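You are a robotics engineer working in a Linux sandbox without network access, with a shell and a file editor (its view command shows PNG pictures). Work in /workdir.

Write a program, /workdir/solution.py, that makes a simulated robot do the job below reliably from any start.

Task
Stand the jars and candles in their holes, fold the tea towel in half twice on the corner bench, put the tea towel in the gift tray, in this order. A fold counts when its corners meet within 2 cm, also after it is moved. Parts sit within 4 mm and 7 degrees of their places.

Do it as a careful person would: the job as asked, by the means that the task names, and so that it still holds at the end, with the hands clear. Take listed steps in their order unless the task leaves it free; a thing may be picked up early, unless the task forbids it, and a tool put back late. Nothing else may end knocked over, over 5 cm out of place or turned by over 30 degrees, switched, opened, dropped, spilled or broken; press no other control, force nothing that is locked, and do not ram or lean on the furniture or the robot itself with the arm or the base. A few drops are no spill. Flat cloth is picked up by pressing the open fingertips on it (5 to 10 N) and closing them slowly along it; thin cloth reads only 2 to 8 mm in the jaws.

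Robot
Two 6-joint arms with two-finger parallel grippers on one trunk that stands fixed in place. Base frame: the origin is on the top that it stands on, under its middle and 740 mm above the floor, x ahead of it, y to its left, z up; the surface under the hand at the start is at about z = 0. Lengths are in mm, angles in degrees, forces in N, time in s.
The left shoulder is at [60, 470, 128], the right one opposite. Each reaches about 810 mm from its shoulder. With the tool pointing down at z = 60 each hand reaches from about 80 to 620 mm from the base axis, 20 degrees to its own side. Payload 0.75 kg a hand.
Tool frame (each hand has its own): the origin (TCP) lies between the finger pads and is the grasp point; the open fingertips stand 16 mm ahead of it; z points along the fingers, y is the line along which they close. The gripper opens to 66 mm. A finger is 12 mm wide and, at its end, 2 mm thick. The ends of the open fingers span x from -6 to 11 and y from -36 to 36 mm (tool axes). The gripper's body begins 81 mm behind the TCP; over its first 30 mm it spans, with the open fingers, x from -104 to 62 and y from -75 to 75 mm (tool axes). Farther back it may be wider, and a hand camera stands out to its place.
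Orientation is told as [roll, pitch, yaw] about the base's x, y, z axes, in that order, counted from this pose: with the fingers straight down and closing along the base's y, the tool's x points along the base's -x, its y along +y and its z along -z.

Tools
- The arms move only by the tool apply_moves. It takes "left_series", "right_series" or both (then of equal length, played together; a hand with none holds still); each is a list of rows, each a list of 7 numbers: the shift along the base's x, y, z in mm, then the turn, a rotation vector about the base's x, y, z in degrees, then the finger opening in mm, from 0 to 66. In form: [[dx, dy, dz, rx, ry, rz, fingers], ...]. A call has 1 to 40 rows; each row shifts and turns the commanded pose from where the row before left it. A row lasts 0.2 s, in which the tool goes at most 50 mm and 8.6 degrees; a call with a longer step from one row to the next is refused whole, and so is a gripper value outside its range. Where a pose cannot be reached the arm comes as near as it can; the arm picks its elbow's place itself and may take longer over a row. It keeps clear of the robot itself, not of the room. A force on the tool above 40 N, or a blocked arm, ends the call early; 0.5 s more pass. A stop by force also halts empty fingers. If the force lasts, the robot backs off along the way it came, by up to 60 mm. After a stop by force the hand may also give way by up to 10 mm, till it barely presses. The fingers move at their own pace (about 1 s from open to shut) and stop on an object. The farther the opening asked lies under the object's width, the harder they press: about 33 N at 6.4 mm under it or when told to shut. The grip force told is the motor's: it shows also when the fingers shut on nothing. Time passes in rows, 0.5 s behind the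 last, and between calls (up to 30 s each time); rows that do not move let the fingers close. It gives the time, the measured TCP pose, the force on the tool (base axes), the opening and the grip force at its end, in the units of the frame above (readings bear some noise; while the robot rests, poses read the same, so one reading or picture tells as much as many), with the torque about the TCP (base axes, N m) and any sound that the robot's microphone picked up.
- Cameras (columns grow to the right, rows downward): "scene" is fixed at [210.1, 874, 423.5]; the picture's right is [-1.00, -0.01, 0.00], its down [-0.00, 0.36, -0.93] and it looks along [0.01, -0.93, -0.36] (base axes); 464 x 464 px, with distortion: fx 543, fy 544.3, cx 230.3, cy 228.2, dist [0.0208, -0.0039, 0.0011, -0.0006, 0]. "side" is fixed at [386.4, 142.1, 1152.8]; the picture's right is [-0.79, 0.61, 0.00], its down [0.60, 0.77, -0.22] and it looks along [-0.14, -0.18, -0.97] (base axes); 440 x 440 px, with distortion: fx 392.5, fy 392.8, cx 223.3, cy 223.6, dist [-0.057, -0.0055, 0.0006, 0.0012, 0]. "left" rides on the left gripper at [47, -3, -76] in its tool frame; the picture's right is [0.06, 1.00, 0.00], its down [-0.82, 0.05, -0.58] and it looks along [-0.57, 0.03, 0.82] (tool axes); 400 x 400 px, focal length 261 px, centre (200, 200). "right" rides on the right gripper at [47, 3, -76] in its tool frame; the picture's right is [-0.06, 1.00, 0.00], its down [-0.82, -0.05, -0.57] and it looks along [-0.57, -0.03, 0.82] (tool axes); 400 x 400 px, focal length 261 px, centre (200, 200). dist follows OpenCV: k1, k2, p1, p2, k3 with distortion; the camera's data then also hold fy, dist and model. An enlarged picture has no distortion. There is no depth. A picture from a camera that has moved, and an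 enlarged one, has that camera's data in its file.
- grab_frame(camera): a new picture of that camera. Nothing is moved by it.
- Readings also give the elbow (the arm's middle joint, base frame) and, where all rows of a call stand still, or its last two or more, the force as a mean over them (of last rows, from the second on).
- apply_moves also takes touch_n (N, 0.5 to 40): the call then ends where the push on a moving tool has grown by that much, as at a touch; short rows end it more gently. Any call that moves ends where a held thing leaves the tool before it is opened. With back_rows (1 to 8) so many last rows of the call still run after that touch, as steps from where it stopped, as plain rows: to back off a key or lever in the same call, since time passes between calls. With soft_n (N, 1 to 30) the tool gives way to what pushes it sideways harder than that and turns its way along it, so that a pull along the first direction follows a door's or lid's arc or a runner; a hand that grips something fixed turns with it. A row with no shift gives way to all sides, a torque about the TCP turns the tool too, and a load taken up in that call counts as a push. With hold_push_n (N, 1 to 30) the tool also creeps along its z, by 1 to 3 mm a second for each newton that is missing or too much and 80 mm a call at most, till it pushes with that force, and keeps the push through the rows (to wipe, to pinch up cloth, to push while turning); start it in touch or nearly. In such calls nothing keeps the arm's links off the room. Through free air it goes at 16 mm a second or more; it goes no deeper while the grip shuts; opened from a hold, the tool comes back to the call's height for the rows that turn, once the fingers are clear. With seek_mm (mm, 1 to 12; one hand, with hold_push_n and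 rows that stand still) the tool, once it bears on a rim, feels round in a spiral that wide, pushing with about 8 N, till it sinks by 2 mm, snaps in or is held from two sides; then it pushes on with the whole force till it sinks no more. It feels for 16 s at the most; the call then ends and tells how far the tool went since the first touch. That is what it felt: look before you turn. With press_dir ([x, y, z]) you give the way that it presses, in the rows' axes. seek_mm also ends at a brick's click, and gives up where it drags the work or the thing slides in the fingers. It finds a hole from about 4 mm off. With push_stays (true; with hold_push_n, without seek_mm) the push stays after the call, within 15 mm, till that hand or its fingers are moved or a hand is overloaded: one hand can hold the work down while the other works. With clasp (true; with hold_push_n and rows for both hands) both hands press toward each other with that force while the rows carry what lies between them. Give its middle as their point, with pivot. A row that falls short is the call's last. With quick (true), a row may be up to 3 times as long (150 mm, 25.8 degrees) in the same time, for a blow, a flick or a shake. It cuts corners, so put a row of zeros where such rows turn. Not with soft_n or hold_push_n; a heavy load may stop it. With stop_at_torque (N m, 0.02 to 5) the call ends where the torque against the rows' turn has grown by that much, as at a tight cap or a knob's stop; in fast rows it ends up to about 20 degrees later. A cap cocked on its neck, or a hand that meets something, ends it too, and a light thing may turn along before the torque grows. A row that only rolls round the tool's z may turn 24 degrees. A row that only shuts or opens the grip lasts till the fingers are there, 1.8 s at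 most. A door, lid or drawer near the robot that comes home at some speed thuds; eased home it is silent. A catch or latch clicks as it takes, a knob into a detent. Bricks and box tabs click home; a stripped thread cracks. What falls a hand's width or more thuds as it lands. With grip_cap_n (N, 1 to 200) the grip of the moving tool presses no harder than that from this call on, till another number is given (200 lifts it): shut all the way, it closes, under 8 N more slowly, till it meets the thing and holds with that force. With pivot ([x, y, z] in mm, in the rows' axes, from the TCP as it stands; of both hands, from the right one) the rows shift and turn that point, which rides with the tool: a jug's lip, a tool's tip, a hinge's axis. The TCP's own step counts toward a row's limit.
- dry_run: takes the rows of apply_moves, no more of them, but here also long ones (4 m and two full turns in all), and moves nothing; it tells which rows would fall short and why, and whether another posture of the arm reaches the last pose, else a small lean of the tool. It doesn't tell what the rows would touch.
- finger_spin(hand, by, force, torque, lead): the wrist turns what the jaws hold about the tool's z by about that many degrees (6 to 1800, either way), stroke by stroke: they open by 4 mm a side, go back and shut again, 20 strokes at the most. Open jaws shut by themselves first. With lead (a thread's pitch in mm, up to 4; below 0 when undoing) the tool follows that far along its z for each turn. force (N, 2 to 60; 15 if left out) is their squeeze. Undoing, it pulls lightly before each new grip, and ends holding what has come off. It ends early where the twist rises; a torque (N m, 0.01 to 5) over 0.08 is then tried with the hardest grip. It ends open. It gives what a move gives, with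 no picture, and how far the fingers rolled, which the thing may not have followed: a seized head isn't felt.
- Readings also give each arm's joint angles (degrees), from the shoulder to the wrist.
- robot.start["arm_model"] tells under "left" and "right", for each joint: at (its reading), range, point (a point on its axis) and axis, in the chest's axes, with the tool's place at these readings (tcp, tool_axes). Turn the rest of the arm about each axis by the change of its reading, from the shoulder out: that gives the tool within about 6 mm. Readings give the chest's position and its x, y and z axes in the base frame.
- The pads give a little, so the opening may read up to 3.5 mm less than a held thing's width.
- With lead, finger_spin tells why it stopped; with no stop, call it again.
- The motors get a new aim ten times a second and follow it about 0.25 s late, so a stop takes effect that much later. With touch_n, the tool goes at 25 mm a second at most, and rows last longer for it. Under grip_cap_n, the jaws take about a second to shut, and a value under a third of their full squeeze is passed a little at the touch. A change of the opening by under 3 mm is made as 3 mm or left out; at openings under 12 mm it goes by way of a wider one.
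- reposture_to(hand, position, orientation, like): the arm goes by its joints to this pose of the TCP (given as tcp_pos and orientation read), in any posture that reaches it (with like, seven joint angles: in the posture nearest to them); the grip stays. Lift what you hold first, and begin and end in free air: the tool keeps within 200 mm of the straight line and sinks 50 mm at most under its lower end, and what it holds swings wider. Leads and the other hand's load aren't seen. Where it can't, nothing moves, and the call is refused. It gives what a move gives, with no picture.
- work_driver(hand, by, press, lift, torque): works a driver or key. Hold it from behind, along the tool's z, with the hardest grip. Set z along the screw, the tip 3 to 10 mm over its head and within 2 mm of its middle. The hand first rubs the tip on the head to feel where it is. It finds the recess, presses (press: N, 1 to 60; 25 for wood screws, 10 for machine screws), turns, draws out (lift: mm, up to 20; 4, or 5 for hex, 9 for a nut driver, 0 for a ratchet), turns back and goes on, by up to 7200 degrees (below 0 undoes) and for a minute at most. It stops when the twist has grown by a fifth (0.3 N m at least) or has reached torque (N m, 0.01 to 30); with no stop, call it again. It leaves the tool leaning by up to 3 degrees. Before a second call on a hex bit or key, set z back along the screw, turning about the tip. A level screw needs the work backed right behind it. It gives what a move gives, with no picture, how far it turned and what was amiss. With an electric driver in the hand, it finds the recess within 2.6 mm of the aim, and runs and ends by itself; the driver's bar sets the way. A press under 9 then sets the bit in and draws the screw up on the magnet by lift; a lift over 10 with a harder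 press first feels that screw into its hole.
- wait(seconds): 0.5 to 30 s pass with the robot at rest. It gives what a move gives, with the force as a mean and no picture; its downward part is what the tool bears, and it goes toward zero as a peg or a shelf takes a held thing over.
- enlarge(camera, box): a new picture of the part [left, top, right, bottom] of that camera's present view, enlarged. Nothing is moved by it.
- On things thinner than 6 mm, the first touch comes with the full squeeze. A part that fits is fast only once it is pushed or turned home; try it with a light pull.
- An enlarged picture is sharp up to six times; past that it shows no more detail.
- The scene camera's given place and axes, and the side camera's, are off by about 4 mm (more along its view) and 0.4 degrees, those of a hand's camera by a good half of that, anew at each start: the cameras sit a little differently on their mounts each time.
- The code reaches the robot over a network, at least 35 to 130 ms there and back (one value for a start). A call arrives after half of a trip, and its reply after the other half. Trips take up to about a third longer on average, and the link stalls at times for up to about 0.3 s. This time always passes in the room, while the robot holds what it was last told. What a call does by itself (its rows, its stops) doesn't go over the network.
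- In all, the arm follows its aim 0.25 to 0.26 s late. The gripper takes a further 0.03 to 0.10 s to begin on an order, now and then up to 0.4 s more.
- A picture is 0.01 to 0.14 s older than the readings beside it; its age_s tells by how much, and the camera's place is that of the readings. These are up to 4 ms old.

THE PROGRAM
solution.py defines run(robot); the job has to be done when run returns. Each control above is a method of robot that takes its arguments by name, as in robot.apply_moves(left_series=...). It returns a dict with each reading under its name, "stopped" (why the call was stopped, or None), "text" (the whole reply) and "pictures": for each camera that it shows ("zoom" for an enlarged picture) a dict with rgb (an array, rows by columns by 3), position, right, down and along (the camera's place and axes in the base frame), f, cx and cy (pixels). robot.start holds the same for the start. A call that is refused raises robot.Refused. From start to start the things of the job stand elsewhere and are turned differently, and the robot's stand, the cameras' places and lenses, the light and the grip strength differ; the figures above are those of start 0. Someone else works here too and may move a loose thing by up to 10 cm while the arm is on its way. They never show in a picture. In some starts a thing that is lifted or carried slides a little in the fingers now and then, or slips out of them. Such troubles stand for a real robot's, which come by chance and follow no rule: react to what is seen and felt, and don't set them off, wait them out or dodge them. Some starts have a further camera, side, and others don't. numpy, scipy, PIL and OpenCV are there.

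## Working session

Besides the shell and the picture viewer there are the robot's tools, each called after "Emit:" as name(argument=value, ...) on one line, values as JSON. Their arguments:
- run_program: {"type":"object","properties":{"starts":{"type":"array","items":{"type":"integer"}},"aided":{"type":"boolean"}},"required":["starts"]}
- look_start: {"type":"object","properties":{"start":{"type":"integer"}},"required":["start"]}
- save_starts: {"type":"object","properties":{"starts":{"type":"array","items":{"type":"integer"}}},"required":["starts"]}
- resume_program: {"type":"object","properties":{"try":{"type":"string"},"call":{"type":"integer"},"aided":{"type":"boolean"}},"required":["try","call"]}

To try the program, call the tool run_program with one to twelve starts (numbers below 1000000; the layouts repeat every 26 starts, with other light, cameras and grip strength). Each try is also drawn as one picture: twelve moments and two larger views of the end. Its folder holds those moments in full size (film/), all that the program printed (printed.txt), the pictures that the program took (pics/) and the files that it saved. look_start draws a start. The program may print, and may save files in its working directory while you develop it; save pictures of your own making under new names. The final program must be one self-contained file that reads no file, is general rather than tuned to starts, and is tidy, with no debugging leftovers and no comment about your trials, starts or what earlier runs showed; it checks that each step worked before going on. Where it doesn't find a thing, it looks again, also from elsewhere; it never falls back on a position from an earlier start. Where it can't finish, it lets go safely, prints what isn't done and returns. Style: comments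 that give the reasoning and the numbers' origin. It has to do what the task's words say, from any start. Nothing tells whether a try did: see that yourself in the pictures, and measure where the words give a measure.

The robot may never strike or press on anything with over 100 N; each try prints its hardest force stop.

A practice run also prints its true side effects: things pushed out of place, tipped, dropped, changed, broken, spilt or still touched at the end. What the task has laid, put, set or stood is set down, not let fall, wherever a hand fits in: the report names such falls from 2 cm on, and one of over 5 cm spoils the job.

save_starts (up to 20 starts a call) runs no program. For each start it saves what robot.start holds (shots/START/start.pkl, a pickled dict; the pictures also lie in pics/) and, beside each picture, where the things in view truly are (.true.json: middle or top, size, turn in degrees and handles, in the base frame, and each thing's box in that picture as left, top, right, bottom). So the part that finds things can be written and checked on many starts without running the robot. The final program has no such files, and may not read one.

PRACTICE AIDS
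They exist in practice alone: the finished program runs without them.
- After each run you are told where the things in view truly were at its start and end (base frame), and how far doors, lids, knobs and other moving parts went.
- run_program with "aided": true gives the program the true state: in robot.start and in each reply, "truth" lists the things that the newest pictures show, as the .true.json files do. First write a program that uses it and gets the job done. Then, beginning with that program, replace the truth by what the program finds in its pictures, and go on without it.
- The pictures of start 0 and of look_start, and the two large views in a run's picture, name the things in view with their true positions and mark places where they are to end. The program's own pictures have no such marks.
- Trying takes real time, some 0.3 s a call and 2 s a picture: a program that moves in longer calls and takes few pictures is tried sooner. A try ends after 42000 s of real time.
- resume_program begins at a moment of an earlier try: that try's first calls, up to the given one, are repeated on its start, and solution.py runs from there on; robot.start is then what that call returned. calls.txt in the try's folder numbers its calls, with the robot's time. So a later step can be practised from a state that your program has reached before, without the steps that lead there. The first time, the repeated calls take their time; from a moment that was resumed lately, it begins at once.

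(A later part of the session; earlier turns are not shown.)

```bash
cd /workdir; cat src/15_bias.py src/30_picture.py src/40_tray.py
```

```text
# ---------------------------------------------------------------- the arms' hidden errors

def cross_matrix(v):
    return np.cross(np.eye(3), v)


class PoseBias:
    """The difference between where an arm reads its hand and where the hand truly is.

    Each link, and the arm's foot, may sit a little turned and shifted. That gives 63 terms:
    21 that turn the hand, 21 that shift it and 21 that shift it through the links' levers."""

    SPREAD = vec([1.1] * 21, [1.8] * 21, [0.3] * 21)

    def __init__(self, hand):
        self.hand = hand
        self.terms = np.zeros(len(self.SPREAD))

    def effect(self, place, axes):
        """The matrix that takes the terms to the hand's turn and shift at this pose."""
        frames, elbow, wrist, tcp = links(self.hand, joints(self.hand, place, axes))
        frames = [np.eye(3)] + frames
        pivots = [SHOULDER[self.hand]] * 3 + [elbow] + [wrist] * 3
        levers = [np.radians(cross_matrix(pivot - tcp)) @ frame for pivot, frame in zip(pivots, frames)]
        none = np.zeros((3, 21))
        return np.block([[np.hstack(frames), none, none], [none, np.hstack(frames), np.hstack(levers)]])

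    def true_pose(self, place, axes):
        error = self.effect(place, axes) @ self.terms
        return place + error[3:], turn(error[:3]) @ axes

    def read_pose(self, place, axes):
        pose = place, axes
        for _ in range(2):
            error = self.effect(*pose) @ self.terms
            pose = place - error[3:], turn(-error[:3]) @ axes
        return pose


# ---------------------------------------------------------------- pictures

def blur(image, sigma):
    return cv2.GaussianBlur(image.astype(np.float32), (0, 0), sigma)


def sample(image, pixels, outside=0.0):
    """The image's values at the (column, row) pairs in `pixels`."""
    shape = pixels.shape[:-1]
    flat = np.nan_to_num(pixels.reshape(-1, 2), nan=-9.0)
    return ndimage.map_coordinates(image, flat.T[::-1], order=1, cval=outside, output=float).reshape(shape)


def disc(radius):
    return cv2.getStructuringElement(cv2.MORPH_ELLIPSE, (2 * int(radius) + 1,) * 2)


def grow(mask, radius):
    return cv2.dilate(mask.astype(np.uint8), disc(radius)) > 0


def shrink(mask, radius):
    return cv2.erode(mask.astype(np.uint8), disc(radius)) > 0


class Lens:
    """A pinhole camera; the columns of `axes` are its right, down and along."""

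    def __init__(self, place, axes, focal, centre):
        self.place, self.axes, self.focal, self.centre = place, axes, focal, centre

    def moved(self, change):
        """This camera turned about itself by change[:3] and shifted by change[3:]."""
        return Lens(self.place + change[3:], turn(change[:3]) @ self.axes, self.focal, self.centre)

    def pixels(self, points):
        seen = (points - self.place) @ self.axes
        depth = np.where(seen[..., 2:] > 1, seen[..., 2:], np.nan)
        return self.focal * seen[..., :2] / depth + self.centre

    def rays(self, pixels):
        flat = (np.asarray(pixels, float) - self.centre) / self.focal
        return np.concatenate([flat, np.ones_like(flat[..., :1])], -1) @ self.axes.T

    def on_level(self, pixels, height):
        """Where the pixels' rays meet the level plane at that height."""
        rays = self.rays(pixels)
        return self.place + rays * (height - self.place[2]) / np.minimum(rays[..., 2:], -1e-6)


class Plan:
    """A level grid over part of the bench: x runs along its columns, y along its rows."""

    def __init__(self, low, high, step):
        self.low, self.step = vec(low[:2]), step
        self.xy = np.dstack(np.meshgrid(np.arange(low[0], high[0], step), np.arange(low[1], high[1], step)))
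        self.shape = self.xy.shape[:2]

    def points(self, height):
        return np.dstack([self.xy, np.full(self.shape, float(height))])

    def draw(self, lens, image, height):
        """A picture's channel as it would look from above if all lay at that height."""
        at = np.nan_to_num(lens.pixels(self.points(height)), nan=-9.0).astype(np.float32)
        return cv2.remap(image.astype(np.float32), at[..., 0], at[..., 1], cv2.INTER_LINEAR)

    def cell(self, points):
        return (np.asarray(points)[..., :2] - self.low) / self.step

    def place(self, cells):
        return np.asarray(cells) * self.step + self.low


# One finger's outline as the hand camera sees it, in tool axes, with the jaws shut; measured
# in pictures: its flank, its end and its inner edge. The hull encloses all of it that shows.
FINGER_OUTLINE = np.array([[11.7, 4.0, 4.0], [8.8, 0.2, 16.0], [-1.4, 0.2, 16.0], [-9.0, 2.4, -4.0]])
FINGER_HULL = np.array([[10, -0.5, 17], [-2.5, -0.5, 17], [10, 3, 17], [-33, 7, -62], [22, 4, -30],
                        [23, 25, -30], [-33, 36, -62]], float)


class Picture:
    """A hand camera's picture with its true pose and its colours told apart.

    Colours are logarithms of channel ratios, counted from the bench's own tint, so that they
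    depend neither on shade nor on the camera's colour cast. Measured this way, `warmth` (red to
    blue) is -0.1 on the towel's white, 0 on the bench, 0.2 on the board and 0.7 on the tray;
    `yellow` (green to blue, less red to green) is 0 on all these, 0.5 on wax, over 0.7 on
    lids and below -0.5 on red."""

    def __init__(self, hand, rgb, lens, tool, opening, tint=None):
        self.hand, self.lens, self.tool = hand, lens, tool
        self.rgb = rgb.astype(np.float32)
        self.free = ~self.fingers(opening)
        log = np.log(blur(self.rgb, 0.9) + 3)
        ratios = np.dstack([log[..., 0] - log[..., 1], log[..., 1] - log[..., 2]])
        self.tint = self.bench_tint(ratios) if tint is None else tint
        red, green = np.moveaxis(ratios - self.tint, -1, 0).astype(np.float32)
        self.warmth, self.yellow, self.redness = red + green, green - red, red
        self.light = blur(self.rgb[..., :2].mean(2), 0.6)

    def fingers(self, opening):
        place, axes = self.tool
        mask = np.zeros(self.rgb.shape[:2], np.uint8)
        for side in (1, -1):
            corners = (FINGER_HULL + [0, opening / 2, 0]) * [1, side, 1]
            pixels = self.lens.pixels(corners @ axes.T + place)
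            cv2.fillConvexPoly(mask, cv2.convexHull(np.round(pixels).astype(np.int32)), 1)
        return mask > 0

    def bench_tint(self, ratios):
        """The commonest pale, warm tint among the pixels that fall on the bench."""
        rows, columns = np.indices(self.free.shape)
        spots = self.lens.on_level(np.dstack([columns, rows]), 0)
        use = self.free & (self.rgb.min(2) > 45) & (abs(spots[..., 0] - 280) < 300) & (abs(spots[..., 1]) < 560)
        counts, reds, greens = np.histogram2d(*ratios[use].T, bins=110, range=[[-0.2, 0.24], [-0.1, 0.34]])
        peak = np.unravel_index(blur(counts, 4).argmax(), counts.shape)
        return vec(reds[peak[0]], greens[peak[1]]) + 0.002

    @property
    def wood(self):
        return self.free & (self.warmth > 0.38) & (abs(self.yellow - 0.04) < 0.2) & (self.light > 12)

    @property
    def bench(self):
        return self.free & (abs(self.warmth - 0.02) < 0.07) & (abs(self.yellow) < 0.1) & (self.light > 35)

    @property
    def gold(self):
        # A lid's highlight runs over the red channel's range, and so looks less warm than it is.
        warm = (self.redness > -0.12) & (self.warmth > 0.5) | (self.rgb[..., 0] > 240)
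        return (self.free | (self.light > 30)) & (self.yellow > 0.28) & warm

    @property
    def goldness(self):
        """Linear in the pixel's mix, like `woodiness`: 0 on bench and wood, above 0 on wax and lids."""
        red, green, blue = np.moveaxis(blur(self.rgb, 0.6), -1, 0)
        excess = green - np.sqrt(red * blue) * np.exp((self.tint[1] - self.tint[0]) / 2)
        return np.clip(excess, 0, 25) * ((self.redness > -0.2) | (red > 240))

    @property
    def woodiness(self):
        """Linear in the pixel's mix, so that it places edges truly: 0 on the bench, however shaded."""
        return blur(self.rgb[..., 0] - self.rgb[..., 2] * np.exp(self.tint.sum()), 0.6)


def find_edges(image, pixels, normals, span, floor):
    """Along each normal, the offset within `span` pixels where the image rises most steeply."""
    offsets = np.arange(-span, span + 0.01, 0.25)
    line = pixels[:, None] + offsets[:, None] * normals[:, None]
    rise = (sample(image, line + 0.8 * normals[:, None], np.nan)
            - sample(image, line - 0.8 * normals[:, None], np.nan))
    best = np.nan_to_num(rise, nan=-1e9).argmax(1)
    steepest = rise[np.arange(len(best)), best]
    return offsets[best], (steepest > floor) & (best > 0) & (best < len(offsets) - 1) & ~np.isnan(rise).any(1)


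def fit_edges(outline, measure, start, spread, spans):
    """Fits a model's parameters so that its outline lies on the picture's edges.

    outline(x) gives the outline's pixels and those of points just beside them, along the
    outline and across it; measure(pixels, normals, span) gives offsets and their validity;
    `spread` is how far each parameter may be expected from `start`.
    Gives the parameters, their information matrix and which points lie on an edge."""
    x = vec(start)
    for span in spans:
        pixels, along, across = outline(x)
        normals = (along - pixels)[:, ::-1] * [1, -1]
        normals /= np.linalg.norm(normals, axis=1, keepdims=True) + 1e-9
        normals *= np.sign(((across - pixels) * normals).sum(1))[:, None]
        offsets, valid = measure(pixels, normals, span)
        edges = (pixels + offsets[:, None] * normals)[valid]

        def misfit(x):
            return np.nan_to_num(((outline(x)[0][valid] - edges) * normals[valid]).sum(1))

        scale = max(0.5, span / 5)
        for _ in range(4):
            error = misfit(x)
            slopes = np.array([misfit(x + d) - error for d in np.diag(np.full(len(x), 1e-2))]).T / 1e-2
            weighted = slopes.T / (scale ** 2 + error ** 2)
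            information = weighted @ slopes
            prior = np.diag(1 / vec(spread) ** 2)
            x = x - np.linalg.solve(information + prior, weighted @ error + prior @ (x - start))
    valid[valid] = abs(misfit(x)) < 1.0
    return x, information, valid


def camera_offset(picture):
    """How far the camera sits from its told place on the hand (tool axes), from the open fingers."""
    place, axes = picture.tool
    points, along, across = [], [], []
    for side in (1, -1):
        corners = (FINGER_OUTLINE + [0, 33, 0]) * [1, side, 1]
        for a, b, outward in zip(corners, corners[1:], ([0, 0, 1], [0, -side, 0], [0, -side, 0])):
            for share in np.linspace(0.15, 0.85, 12):
                points.append(a + share * (b - a))
                along.append(unit(b - a))
                across.append(outward)
    points, along, across = (np.array(v) @ axes.T for v in (points, along, across))
    points = points + place

    def outline(offset):
        lens = picture.lens.moved(vec(0, 0, 0, axes @ offset))
        return lens.pixels(points), lens.pixels(points + along), lens.pixels(points + across)

    # The fingers are dark and without colour: all else is brighter in at least one channel.
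    bright = np.minimum(blur(picture.rgb.max(2), 0.6), 130)
    offset, _, on_edge = fit_edges(outline, lambda *at: find_edges(bright, *at, floor=8),
                                   np.zeros(3), [3, 3, 3], (16, 10, 5, 3))
    return offset, on_edge.mean()


# ---------------------------------------------------------------- the gift tray

# Measured in pictures, in the tray's own frame: x across it, y toward the holes.
TRAY_HALF, TRAY_TOP, TRAY_FLOOR = vec(128, 155), 24.0, 6.0
BAY_MIDDLE, BAY_HALF = vec(0, -57), vec(120, 90)
JAR, CANDLE = "jar", "candle"
HOLE_RADIUS = {JAR: 19.5, CANDLE: 11.5}
HOLES = [(kind, vec(x, y)) for kind, y in ((JAR, 122), (CANDLE, 62)) for x in (-75, 0, 75)]


def box_sides(middle, half, count):
    """Points along a rectangle's sides and the outward normal at each."""
    points, normals = [], []
    for normal in ((1, 0), (0, 1), (-1, 0), (0, -1)):
        for share in np.linspace(-0.95, 0.95, count):
            points.append(middle + half * (vec(normal) + share * vec(normal[::-1])))
            normals.append(normal)
    return np.array(points), np.array(normals, float)


def circle(count):
    angles = np.linspace(0, 2 * np.pi, count, endpoint=False)
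    return np.stack([np.cos(angles), np.sin(angles)], 1)


def raised(points, height):
    points = np.asarray(points, float)
    return np.concatenate([points[..., :2], np.broadcast_to(height, points.shape[:-1])[..., None]], -1)


class Tray:
    """The tray's pose on the bench: x, y and yaw."""

    def __init__(self, pose):
        self.pose = vec(pose)

    def to_base(self, points, height):
        return raised(points, height) @ turn_z(self.pose[2]).T + vec(self.pose[:2], 0)

    def to_own(self, points):
        return ((raised(points, 0) - vec(self.pose[:2], 0)) @ turn_z(self.pose[2]))[..., :2]

    def distance(self, points):
        """Level distance from the tray's outline; below 0 inside."""
        return box_distance(self.to_own(points), TRAY_HALF)


def box_distance(points, half):
    beyond = abs(points) - half
    return np.linalg.norm(np.maximum(beyond, 0), axis=-1) + np.minimum(beyond.max(-1), 0)


def search_tray(picture):
    """Rough tray poses, best first: its outline must hold the wood, and its holes be dark."""
    plan = Plan((-80, -860), (800, 300), 4.0)
    wood = plan.draw(picture.lens, picture.wood, TRAY_TOP)
    bench = plan.draw(picture.lens, picture.bench, TRAY_TOP)
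    if wood.sum() * plan.step ** 2 < 12000:
        return []
    light = plan.draw(picture.lens, np.log(picture.light + 5), TRAY_TOP)
    usual = blur(light * wood, 7) / (blur(wood, 7) + 1e-3)
    dark = blur(np.clip(usual - light, -0.1, 0.5) * (wood > 0.9), 1.0)
    reach = 56
    pattern = Plan((-reach * plan.step,) * 2, ((reach + 1) * plan.step,) * 2, plan.step)
    found = []
    for yaw in range(0, 360, 4):
        own = Tray((0, 0, yaw)).to_own(pattern.xy)
        rim = box_distance(own, TRAY_HALF)
        bay = box_distance(own - BAY_MIDDLE, BAY_HALF)
        holes = np.min([np.linalg.norm(own - at, axis=2) - HOLE_RADIUS[kind] for kind, at in HOLES], axis=0)
        shaded = 1.0 * (holes < 0) + 0.5 * ((bay < 0) & (bay > -12)) - 0.25 * ((holes > 3) & (bay > 3) & (rim < 0))
        score = sum(cv2.matchTemplate(image, weight.astype(np.float32), cv2.TM_CCORR)
                    for image, weight in ((wood - bench, rim < 0), (dark, 12 * shaded)))
        _, best, _, cell = cv2.minMaxLoc(score)
        found.append((best, vec(plan.place(vec(cell) + reach), yaw)))
    found.sort(key=lambda entry: -entry[0])
    distinct = []
    for _, pose in found:
        if all(abs(wrap(pose[2] - other[2])) > 40 for other in distinct):
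            distinct.append(pose)
    return distinct[:4]


def fit_tray(picture, tray, spread, spans, start=np.zeros(6)):
    """The camera's turn and shift that lay the tray's outline and holes on the picture's edges.

    Gives that change, its information matrix, the number of points that lie on an edge, and
    their share of those that are in view."""
    ring = circle(32)
    inner = [box_sides(BAY_MIDDLE, BAY_HALF, 20)] + [(at + HOLE_RADIUS[kind] * ring, ring) for kind, at in HOLES]
    outer, outward = box_sides(0, TRAY_HALF, 24)
    # Where the camera faces a side of the tray, the outline against the bench is its foot.
    facing = ((tray.to_own(picture.lens.place) - outer) * outward).sum(1) > 0
    own = np.vstack([outer] + [points for points, _ in inner])
    normals = np.vstack([-outward] + [normals for _, normals in inner])
    is_outer = np.arange(len(own)) < len(outer)
    heights = np.full(len(own), TRAY_TOP)
    heights[:len(outer)][facing] = 0
    points = [tray.to_base(own + step, heights) for step in (0, normals[:, ::-1] * [1, -1], normals)]
    wood, woodiness = picture.wood, picture.woodiness
    red = blur(picture.rgb[..., 0], 0.6)
    plain = grow(wood, 1) | grow(picture.free & (abs(picture.warmth - 0.1) < 0.15), 2) & picture.free
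    in_view = np.zeros(len(own), bool)

    def outline(change):
        lens = picture.lens.moved(change)
        return [lens.pixels(p) for p in points]

    def measure(pixels, across, span):
        offsets, valid = find_edges(red, pixels, across, span, 5)
        offsets[is_outer], valid[is_outer] = find_edges(woodiness, pixels[is_outer], across[is_outer], span, 10)
        before, behind = (pixels + (offsets + step)[:, None] * across for step in (-3, 3))
        clear = (sample(wood, behind) > 0.9) & (np.where(is_outer, sample(plain, before), sample(wood, before)) > 0.9)
        in_view[:] = (sample(wood | picture.bench, pixels - 3 * across) > 0.9) & (
            sample(wood | picture.bench, pixels + 3 * across) > 0.9)
        return offsets, valid & clear

    change, information, on_edge = fit_edges(outline, measure, start, spread, spans)
    return change, information, int(on_edge.sum()), (on_edge & in_view).sum() / max(in_view.sum(), 1)


class Survey:
    """A Kalman filter over both arms' hidden errors and the tray's pose, fed by views of the tray."""

    # What the model of the arms leaves unexplained in one view: degrees, then mm.
    VIEW_NOISE = np.diag(vec([0.15] * 3, [0.6] * 3) ** 2)

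    def __init__(self, body):
        self.bias = {hand: body.arm[hand].bias for hand in HANDS}
        self.tray = None
        self.covariance = np.diag(vec(PoseBias.SPREAD, PoseBias.SPREAD, 0, 0, 0) ** 2)

    def loosen_tray(self, shift, yaw):
        self.covariance[-3:, -3:] += np.diag(vec(shift, shift, yaw) ** 2)

    def restart_tray(self, pose):
        self.tray = Tray(pose)
        self.covariance[-3:], self.covariance[:, -3:] = 0, 0
        self.loosen_tray(60, 20)

    def slopes(self, picture):
        """How the camera's pose, taken relative to the tray, follows the filter's state."""
        size = len(PoseBias.SPREAD)
        effect = self.bias[picture.hand].effect(*picture.read_pose)
        effect[3:] += np.radians(cross_matrix(picture.tool[0] - picture.lens.place)) @ effect[:3]
        slopes = np.zeros((6, len(self.covariance)))
        first = HANDS.index(picture.hand) * size
        slopes[:, first:first + size] = effect
        slopes[3:5, -3:-1] = -np.eye(2)
        slopes[:, -1] = -vec(UP, np.radians(np.cross(UP, picture.lens.place - vec(self.tray.pose[:2], 0))))
        return slopes

    def doubt(self, picture):
        slopes = self.slopes(picture)
        return slopes @ self.covariance @ slopes.T + self.VIEW_NOISE

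    def surprise(self, picture, change, information):
        return float(change @ np.linalg.solve(self.doubt(picture) + self.noise(information), change))

    @staticmethod
    def noise(information):
        # Neighbouring edge points err together, so they are worth less than their number.
        return np.linalg.inv(information / 3 + np.diag(1 / vec([8] * 3, [80] * 3) ** 2))

    def learn(self, picture, change, information):
        slopes = self.slopes(picture)
        gain = self.covariance @ slopes.T @ np.linalg.inv(self.doubt(picture) + self.noise(information))
        self.covariance -= gain @ slopes @ self.covariance
        self.covariance = (self.covariance + self.covariance.T) / 2
        step = gain @ change
        for hand, terms in zip(HANDS, np.split(step[:-3], 2)):
            self.bias[hand].terms += terms
        self.tray.pose += step[-3:]
```

```bash
cd /workdir; cat src/45_eyes.py src/50_survey.py src/70_cloth_sight.py
```

```text
# ---------------------------------------------------------------- the hand cameras

CAMERA_PLACE = {LEFT: vec(47, -3, -76), RIGHT: vec(47, 3, -76)}
# The middle of what the open fingers leave clear in a hand camera's picture, in tool axes.
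CLEAR_VIEW = unit(vec(-0.38, 0, 0.92))


def looking_at(hand, eye, target, facing):
    """The tool pose with the camera at `eye` and `target` in clear view, its far side toward `facing`."""
    axes = tool_axes(facing)
    now, wanted = axes @ CLEAR_VIEW, unit(target - eye)
    axes = turn(unit(np.cross(now, wanted)) * np.degrees(np.arccos(np.clip(now @ wanted, -1, 1)))) @ axes
    return eye - axes @ CAMERA_PLACE[hand], axes


class Eyes:
    """Takes the hand cameras' pictures, and keeps the tray and the arms' errors up to date by them."""

    def __init__(self, body):
        self.body, self.robot = body, body.robot
        self.survey = Survey(body)
        self.mount, self.room, self.tint = {}, {}, dict.fromkeys(HANDS)
        for hand in HANDS:
            shot = self.robot.start["pictures"][hand]
            told = Rotation.from_matrix(np.array([shot["right"], shot["down"], shot["along"]]).T).as_matrix()
            self.mount[hand] = [CAMERA_PLACE[hand].copy(), body.arm[hand].read_axes.T @ told]
            picture = self.picture(hand, shot)
            self.measure_mount(picture)
            clear = np.pad(~picture.fingers(66), 1)
            self.room[hand] = (ndimage.distance_transform_edt(clear) - ndimage.distance_transform_edt(~clear))[1:-1, 1:-1]

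    @property
    def tray(self):
        return self.survey.tray

    def measure_mount(self, picture):
        offset, share = camera_offset(picture)
        if share > 0.7:
            self.mount[picture.hand][0] += offset
        return share > 0.7

    def lens(self, hand, tool, shot):
        (place, axes), (mount_place, mount_axes) = tool, self.mount[hand]
        return Lens(place + axes @ mount_place, axes @ mount_axes, shot["f"], vec(shot["cx"], shot["cy"]))

    def picture(self, hand, shot):
        arm = self.body.arm[hand]
        picture = Picture(hand, shot["rgb"], self.lens(hand, arm.pose, shot), arm.pose, arm.opening, self.tint[hand])
        picture.shot, picture.read_pose = shot, (arm.read_place, arm.read_axes)
        return picture

    def refresh(self, picture):
        picture.tool = self.body.arm[picture.hand].bias.true_pose(*picture.read_pose)
        picture.lens = self.lens(picture.hand, picture.tool, picture.shot)

    def look(self, hand, points=None, margin=0.0):
        """A new picture; with `points`, enlarged to hold them and `margin` mm around them."""
        if points is not None:
            shot = self.robot.start["pictures"][hand]
            size = shot["rgb"].shape[0]
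            lens = self.lens(hand, self.body.arm[hand].pose, shot)
            around = np.reshape(points, (-1, 1, 3)) + margin * raised(circle(8), 0)
            pixels = np.clip(np.nan_to_num(lens.pixels(around.reshape(-1, 3))), 0, size)
            low, high = pixels.min(0), pixels.max(0)
            side = int(np.clip((high - low).max(), size / 5, size))
            left, top = np.clip((low + high - side) / 2, 0, size - side).astype(int).tolist()
            if side < 0.9 * size:
                reply = self.robot.enlarge(camera=hand, box=[left, top, left + side, top + side])
                return self.picture(hand, reply["pictures"]["zoom"])
        return self.picture(hand, self.robot.grab_frame(camera=hand)["pictures"][hand])

    def room_in_view(self, hand, pose, points):
        """How many pixels the worst of `points` would lie clear of the open fingers and the picture's rim."""
        lens = self.lens(hand, pose, self.robot.start["pictures"][hand])
        return sample(self.room[hand], lens.pixels(np.array(points)), -300.0).min()

    def look_at_tray(self, hand):
        corners = TRAY_HALF * [[1, 1], [1, -1], [-1, -1], [-1, 1]]
        return self.look(hand, self.tray.to_base(corners, TRAY_TOP), 40)

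    def track_tray(self, picture, least=60):
        """Learns from a picture that shows the tray where it is expected; says whether it did."""
        spread = np.sqrt(np.diag(self.survey.doubt(picture)))
        fit = lambda start: fit_tray(picture, self.tray, 3 * spread + [1, 1, 1, 5, 5, 5], (12, 9, 6, 4, 2.5), start)
        best = fit(np.zeros(6))
        if best[3] < 0.9:
            best = max(best, fit(self.aim_at_tray(picture, self.tray)), key=lambda result: result[2])
        change, information, count, share = best
        if count < least or share < 0.62 or self.survey.surprise(picture, change, information) > 40:
            return False
        self.survey.learn(picture, change, information)
        self.refresh(picture)
        return True

    @staticmethod
    def aim_at_tray(picture, tray):
        """The camera's turn that best lays the tray's outline over the wood in the picture."""
        own = Plan(-TRAY_HALF + 4, TRAY_HALF, 10.0).xy.reshape(-1, 2)
        points = tray.to_base(own, TRAY_TOP)
        rim, outward = box_sides(0, TRAY_HALF, 20)
        around = tray.to_base(rim + 14 * outward, TRAY_TOP / 2)
        wood = blur(1.0 * picture.wood - picture.bench, 1.5)

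        def score(turned):
            lens = picture.lens.moved(vec(picture.lens.axes @ turned, 0, 0, 0))
            return sample(wood, lens.pixels(points)).sum() - 2 * sample(wood, lens.pixels(around)).sum()

        best = np.zeros(3)
        for step, count in ((2.0, 4), (0.7, 2)):
            steps = step * np.arange(-count, count + 1)
            best = max((best + (a, b, c) for a in steps for b in steps for c in (-1.5 * step, 0, 1.5 * step)), key=score)
        return vec(picture.lens.axes @ best, 0, 0, 0)

    def find_tray(self, picture):
        """Looks for the tray anywhere in the picture; says whether it was found."""
        fits = []
        for pose in search_tray(picture):
            _, _, count, share = fit = fit_tray(picture, Tray(pose), [3, 3, 3, 25, 25, 12], (12, 9, 6, 4, 2.5))
            if count > 90 and share > 0.68:
                fits.append((count * share ** 2, pose, fit))
        if not fits:
            return False
        _, pose, (change, information, _, _) = max(fits, key=lambda entry: entry[0])
        self.survey.restart_tray(pose)
        self.survey.learn(picture, change, information)
        self.refresh(picture)
        return True


# ---------------------------------------------------------------- finding the tray and the arms' errors

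# Places of the camera, and rolls of the wrist, from which each hand looks at the tray. They
# spread over the postures in which the hand will work.
SURVEY_VIEWS = {
    RIGHT: [((330, -330, 300), 80), ((250, -230, 260), 0), ((330, -200, 300), -80), ((240, -120, 300), -130)],
    LEFT: [((300, 180, 330), -100), ((380, 60, 300), -50), ((270, 30, 220), 0), ((380, 60, 300), 60),
           ((280, 160, 300), 110)]}
OVERVIEWS = [((270, -330, 380), 0), ((250, -200, 380), 0), ((270, -450, 380), 0), ((330, -300, 330), -40)]


def view_pose(hand, eye, target, roll):
    """The reachable way of looking at `target` from near `eye` with the wrist nearest to `roll`."""
    for pull in (0, 0.15, 0.3, 0.5):
        nearer = eye + pull * vec((target - eye)[:2], 0)
        poses = [looking_at(hand, nearer, target, facing) for facing in range(0, 360, 10)]
        poses = [pose for pose in poses if joint_margin(hand, *pose) > 3]
        if poses:
            return min(poses, key=lambda pose: abs(joints(hand, *pose)[5] - roll))
    return None


def locate_tray(body, eyes):
    for place, yaw in OVERVIEWS:
        body.travel({RIGHT: (vec(place), tool_axes(yaw))}, opening=66)
        picture = eyes.look(RIGHT)
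        if eyes.tint[RIGHT] is None:
            eyes.tint[RIGHT] = picture.tint
        if eyes.find_tray(picture):
            return
    raise Trouble("the gift tray is not to be seen")


def survey_arms(body, eyes):
    body.park([LEFT], opening=66)
    eyes.tint[LEFT] = eyes.look(LEFT).tint
    locate_tray(body, eyes)
    for hand in (RIGHT, LEFT):
        for eye, roll in SURVEY_VIEWS[hand]:
            pose = view_pose(hand, vec(eye), vec(eyes.tray.pose[:2], TRAY_TOP), roll)
            if pose is not None:
                body.travel({hand: pose})
                eyes.track_tray(eyes.look_at_tray(hand))
        body.park([hand])


# ---------------------------------------------------------------- seeing the towel

# The towel and its print, measured in pictures: a stripe along each long edge, and six columns
# of three trees between them, which all point across the towel the same way.
LENGTH, WIDTH = 390.0, 270.0
STRIPE_INSET, STRIPE_WIDTH = 18.6, 10.0
TREE_COLUMNS, TREE_ROWS = 32.5 + 65.0 * np.arange(6), -68.5 + 66.0 * np.arange(3)
HALF_TREE = np.array([[26, 0], [11, 8.7], [10.4, 4.4], [-1, 12.3], [-1.7, 6.9], [-13.8, 16], [-13.7, 3.3], [-19, 3.1]])
TREE = np.vstack([HALF_TREE, HALF_TREE[:0:-1] * [1, -1]])
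TREE_AREA = 665.0


def pieces(mask, least):
    """The mask's connected pieces of at least that many cells, largest first."""
    count, labels, stats, _ = cv2.connectedComponentsWithStats(mask.astype(np.uint8), connectivity=8)
    return [labels == i for i in sorted(range(1, count), key=lambda i: -stats[i, 4]) if stats[i, 4] >= least]


def distance_to(mask):
    return cv2.distanceTransform((~mask).astype(np.uint8), cv2.DIST_L2, 5)


def border(mask):
    """The cells along the mask's longest outline, anticlockwise."""
    return max(cv2.findContours(mask.astype(np.uint8), cv2.RETR_EXTERNAL, cv2.CHAIN_APPROX_NONE)[0], key=len)[::-1, 0]


def cloth_colours(picture, plan, height):
    """Per cell: how white it is (0 on the bench, 1 on the towel), and whether it is red or green."""
    seen = plan.draw(picture.lens, shrink(picture.free, 2), height) > 0.99
    warmth, yellow, redness, light = (plan.draw(picture.lens, channel, height) for channel in (
        blur(picture.warmth, 0.6), picture.yellow, picture.redness, picture.light))
    red = seen & (yellow < -0.45) & (redness > 0.4) & (light > 14)
    green = seen & (yellow > 0.25) & (redness < -0.22) & (warmth < 0) & (light > 14)
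    pale = seen & (abs(yellow) < 0.15) & (abs(warmth) < 0.25) & (light > 45)
    # White and bench differ little, and by the light: both are measured here, in and around the print.
    away = distance_to((red | green) & (blur(pale, 12) > 0.3))
    white, bench = (np.median(warmth[pale & ring]) if (pale & ring).sum() > 300 else usual for ring, usual in (
        ((away > 6) & (away < 12), -0.1), ((away > 45) & (away < 90), 0.0)))
    return np.dstack([(bench - warmth) / max(bench - white, 0.05) * pale, red, green]), seen


class Cloth:
    """The towel from above, at 1 mm a cell: each cell comes from the picture that shows it finest."""

    def __init__(self, pictures, height=2.0):
        self.plan = plan = Plan((20, -620), (640, 480), 1.0)
        colours, best = np.zeros(plan.shape + (3,), np.float32), np.zeros(plan.shape)
        for picture in pictures:
            offset = plan.points(height) - picture.lens.place
            drawn, seen = cloth_colours(picture, plan, height)
            fineness = seen * picture.lens.focal * abs(offset[..., 2]) / (offset ** 2).sum(2)
            colours[fineness > best] = drawn[fineness > best]
            best = np.maximum(best, fineness)
        self.seen = best > 0
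        self.whiteness, red, green = colours[..., 0], colours[..., 1] > 0, colours[..., 2] > 0
        white = grow(shrink(self.whiteness > 0.5, 1), 1)
        ink = (red | green) & grow(white, 20)
        whole = pieces(grow(shrink(shrink(grow(white | ink, 5), 5), 2), 2), 2000)
        whole = max(whole, key=lambda piece: min((piece & ink).sum(), (piece & white).sum()), default=white & False)
        self.mask = ndimage.binary_fill_holes(whole)
        self.red, self.ink = red & grow(self.mask, 2), ink & grow(self.mask, 2)

    def points(self, mask):
        return self.plan.xy[mask]

    def stripes(self):
        """The red that is long and of even width, as a tree is not."""
        found = np.zeros_like(self.red)
        for piece in pieces(self.red, 90):
            depth = distance_to(~piece)
            ridge = depth[piece & (depth >= ndimage.maximum_filter(depth, 3) - 0.3)]
            if ridge.max() < 8 and piece.sum() > 9 * ridge.max() ** 2 and np.median(ridge) > 0.72 * ridge.max():
                found |= piece
        return found
```

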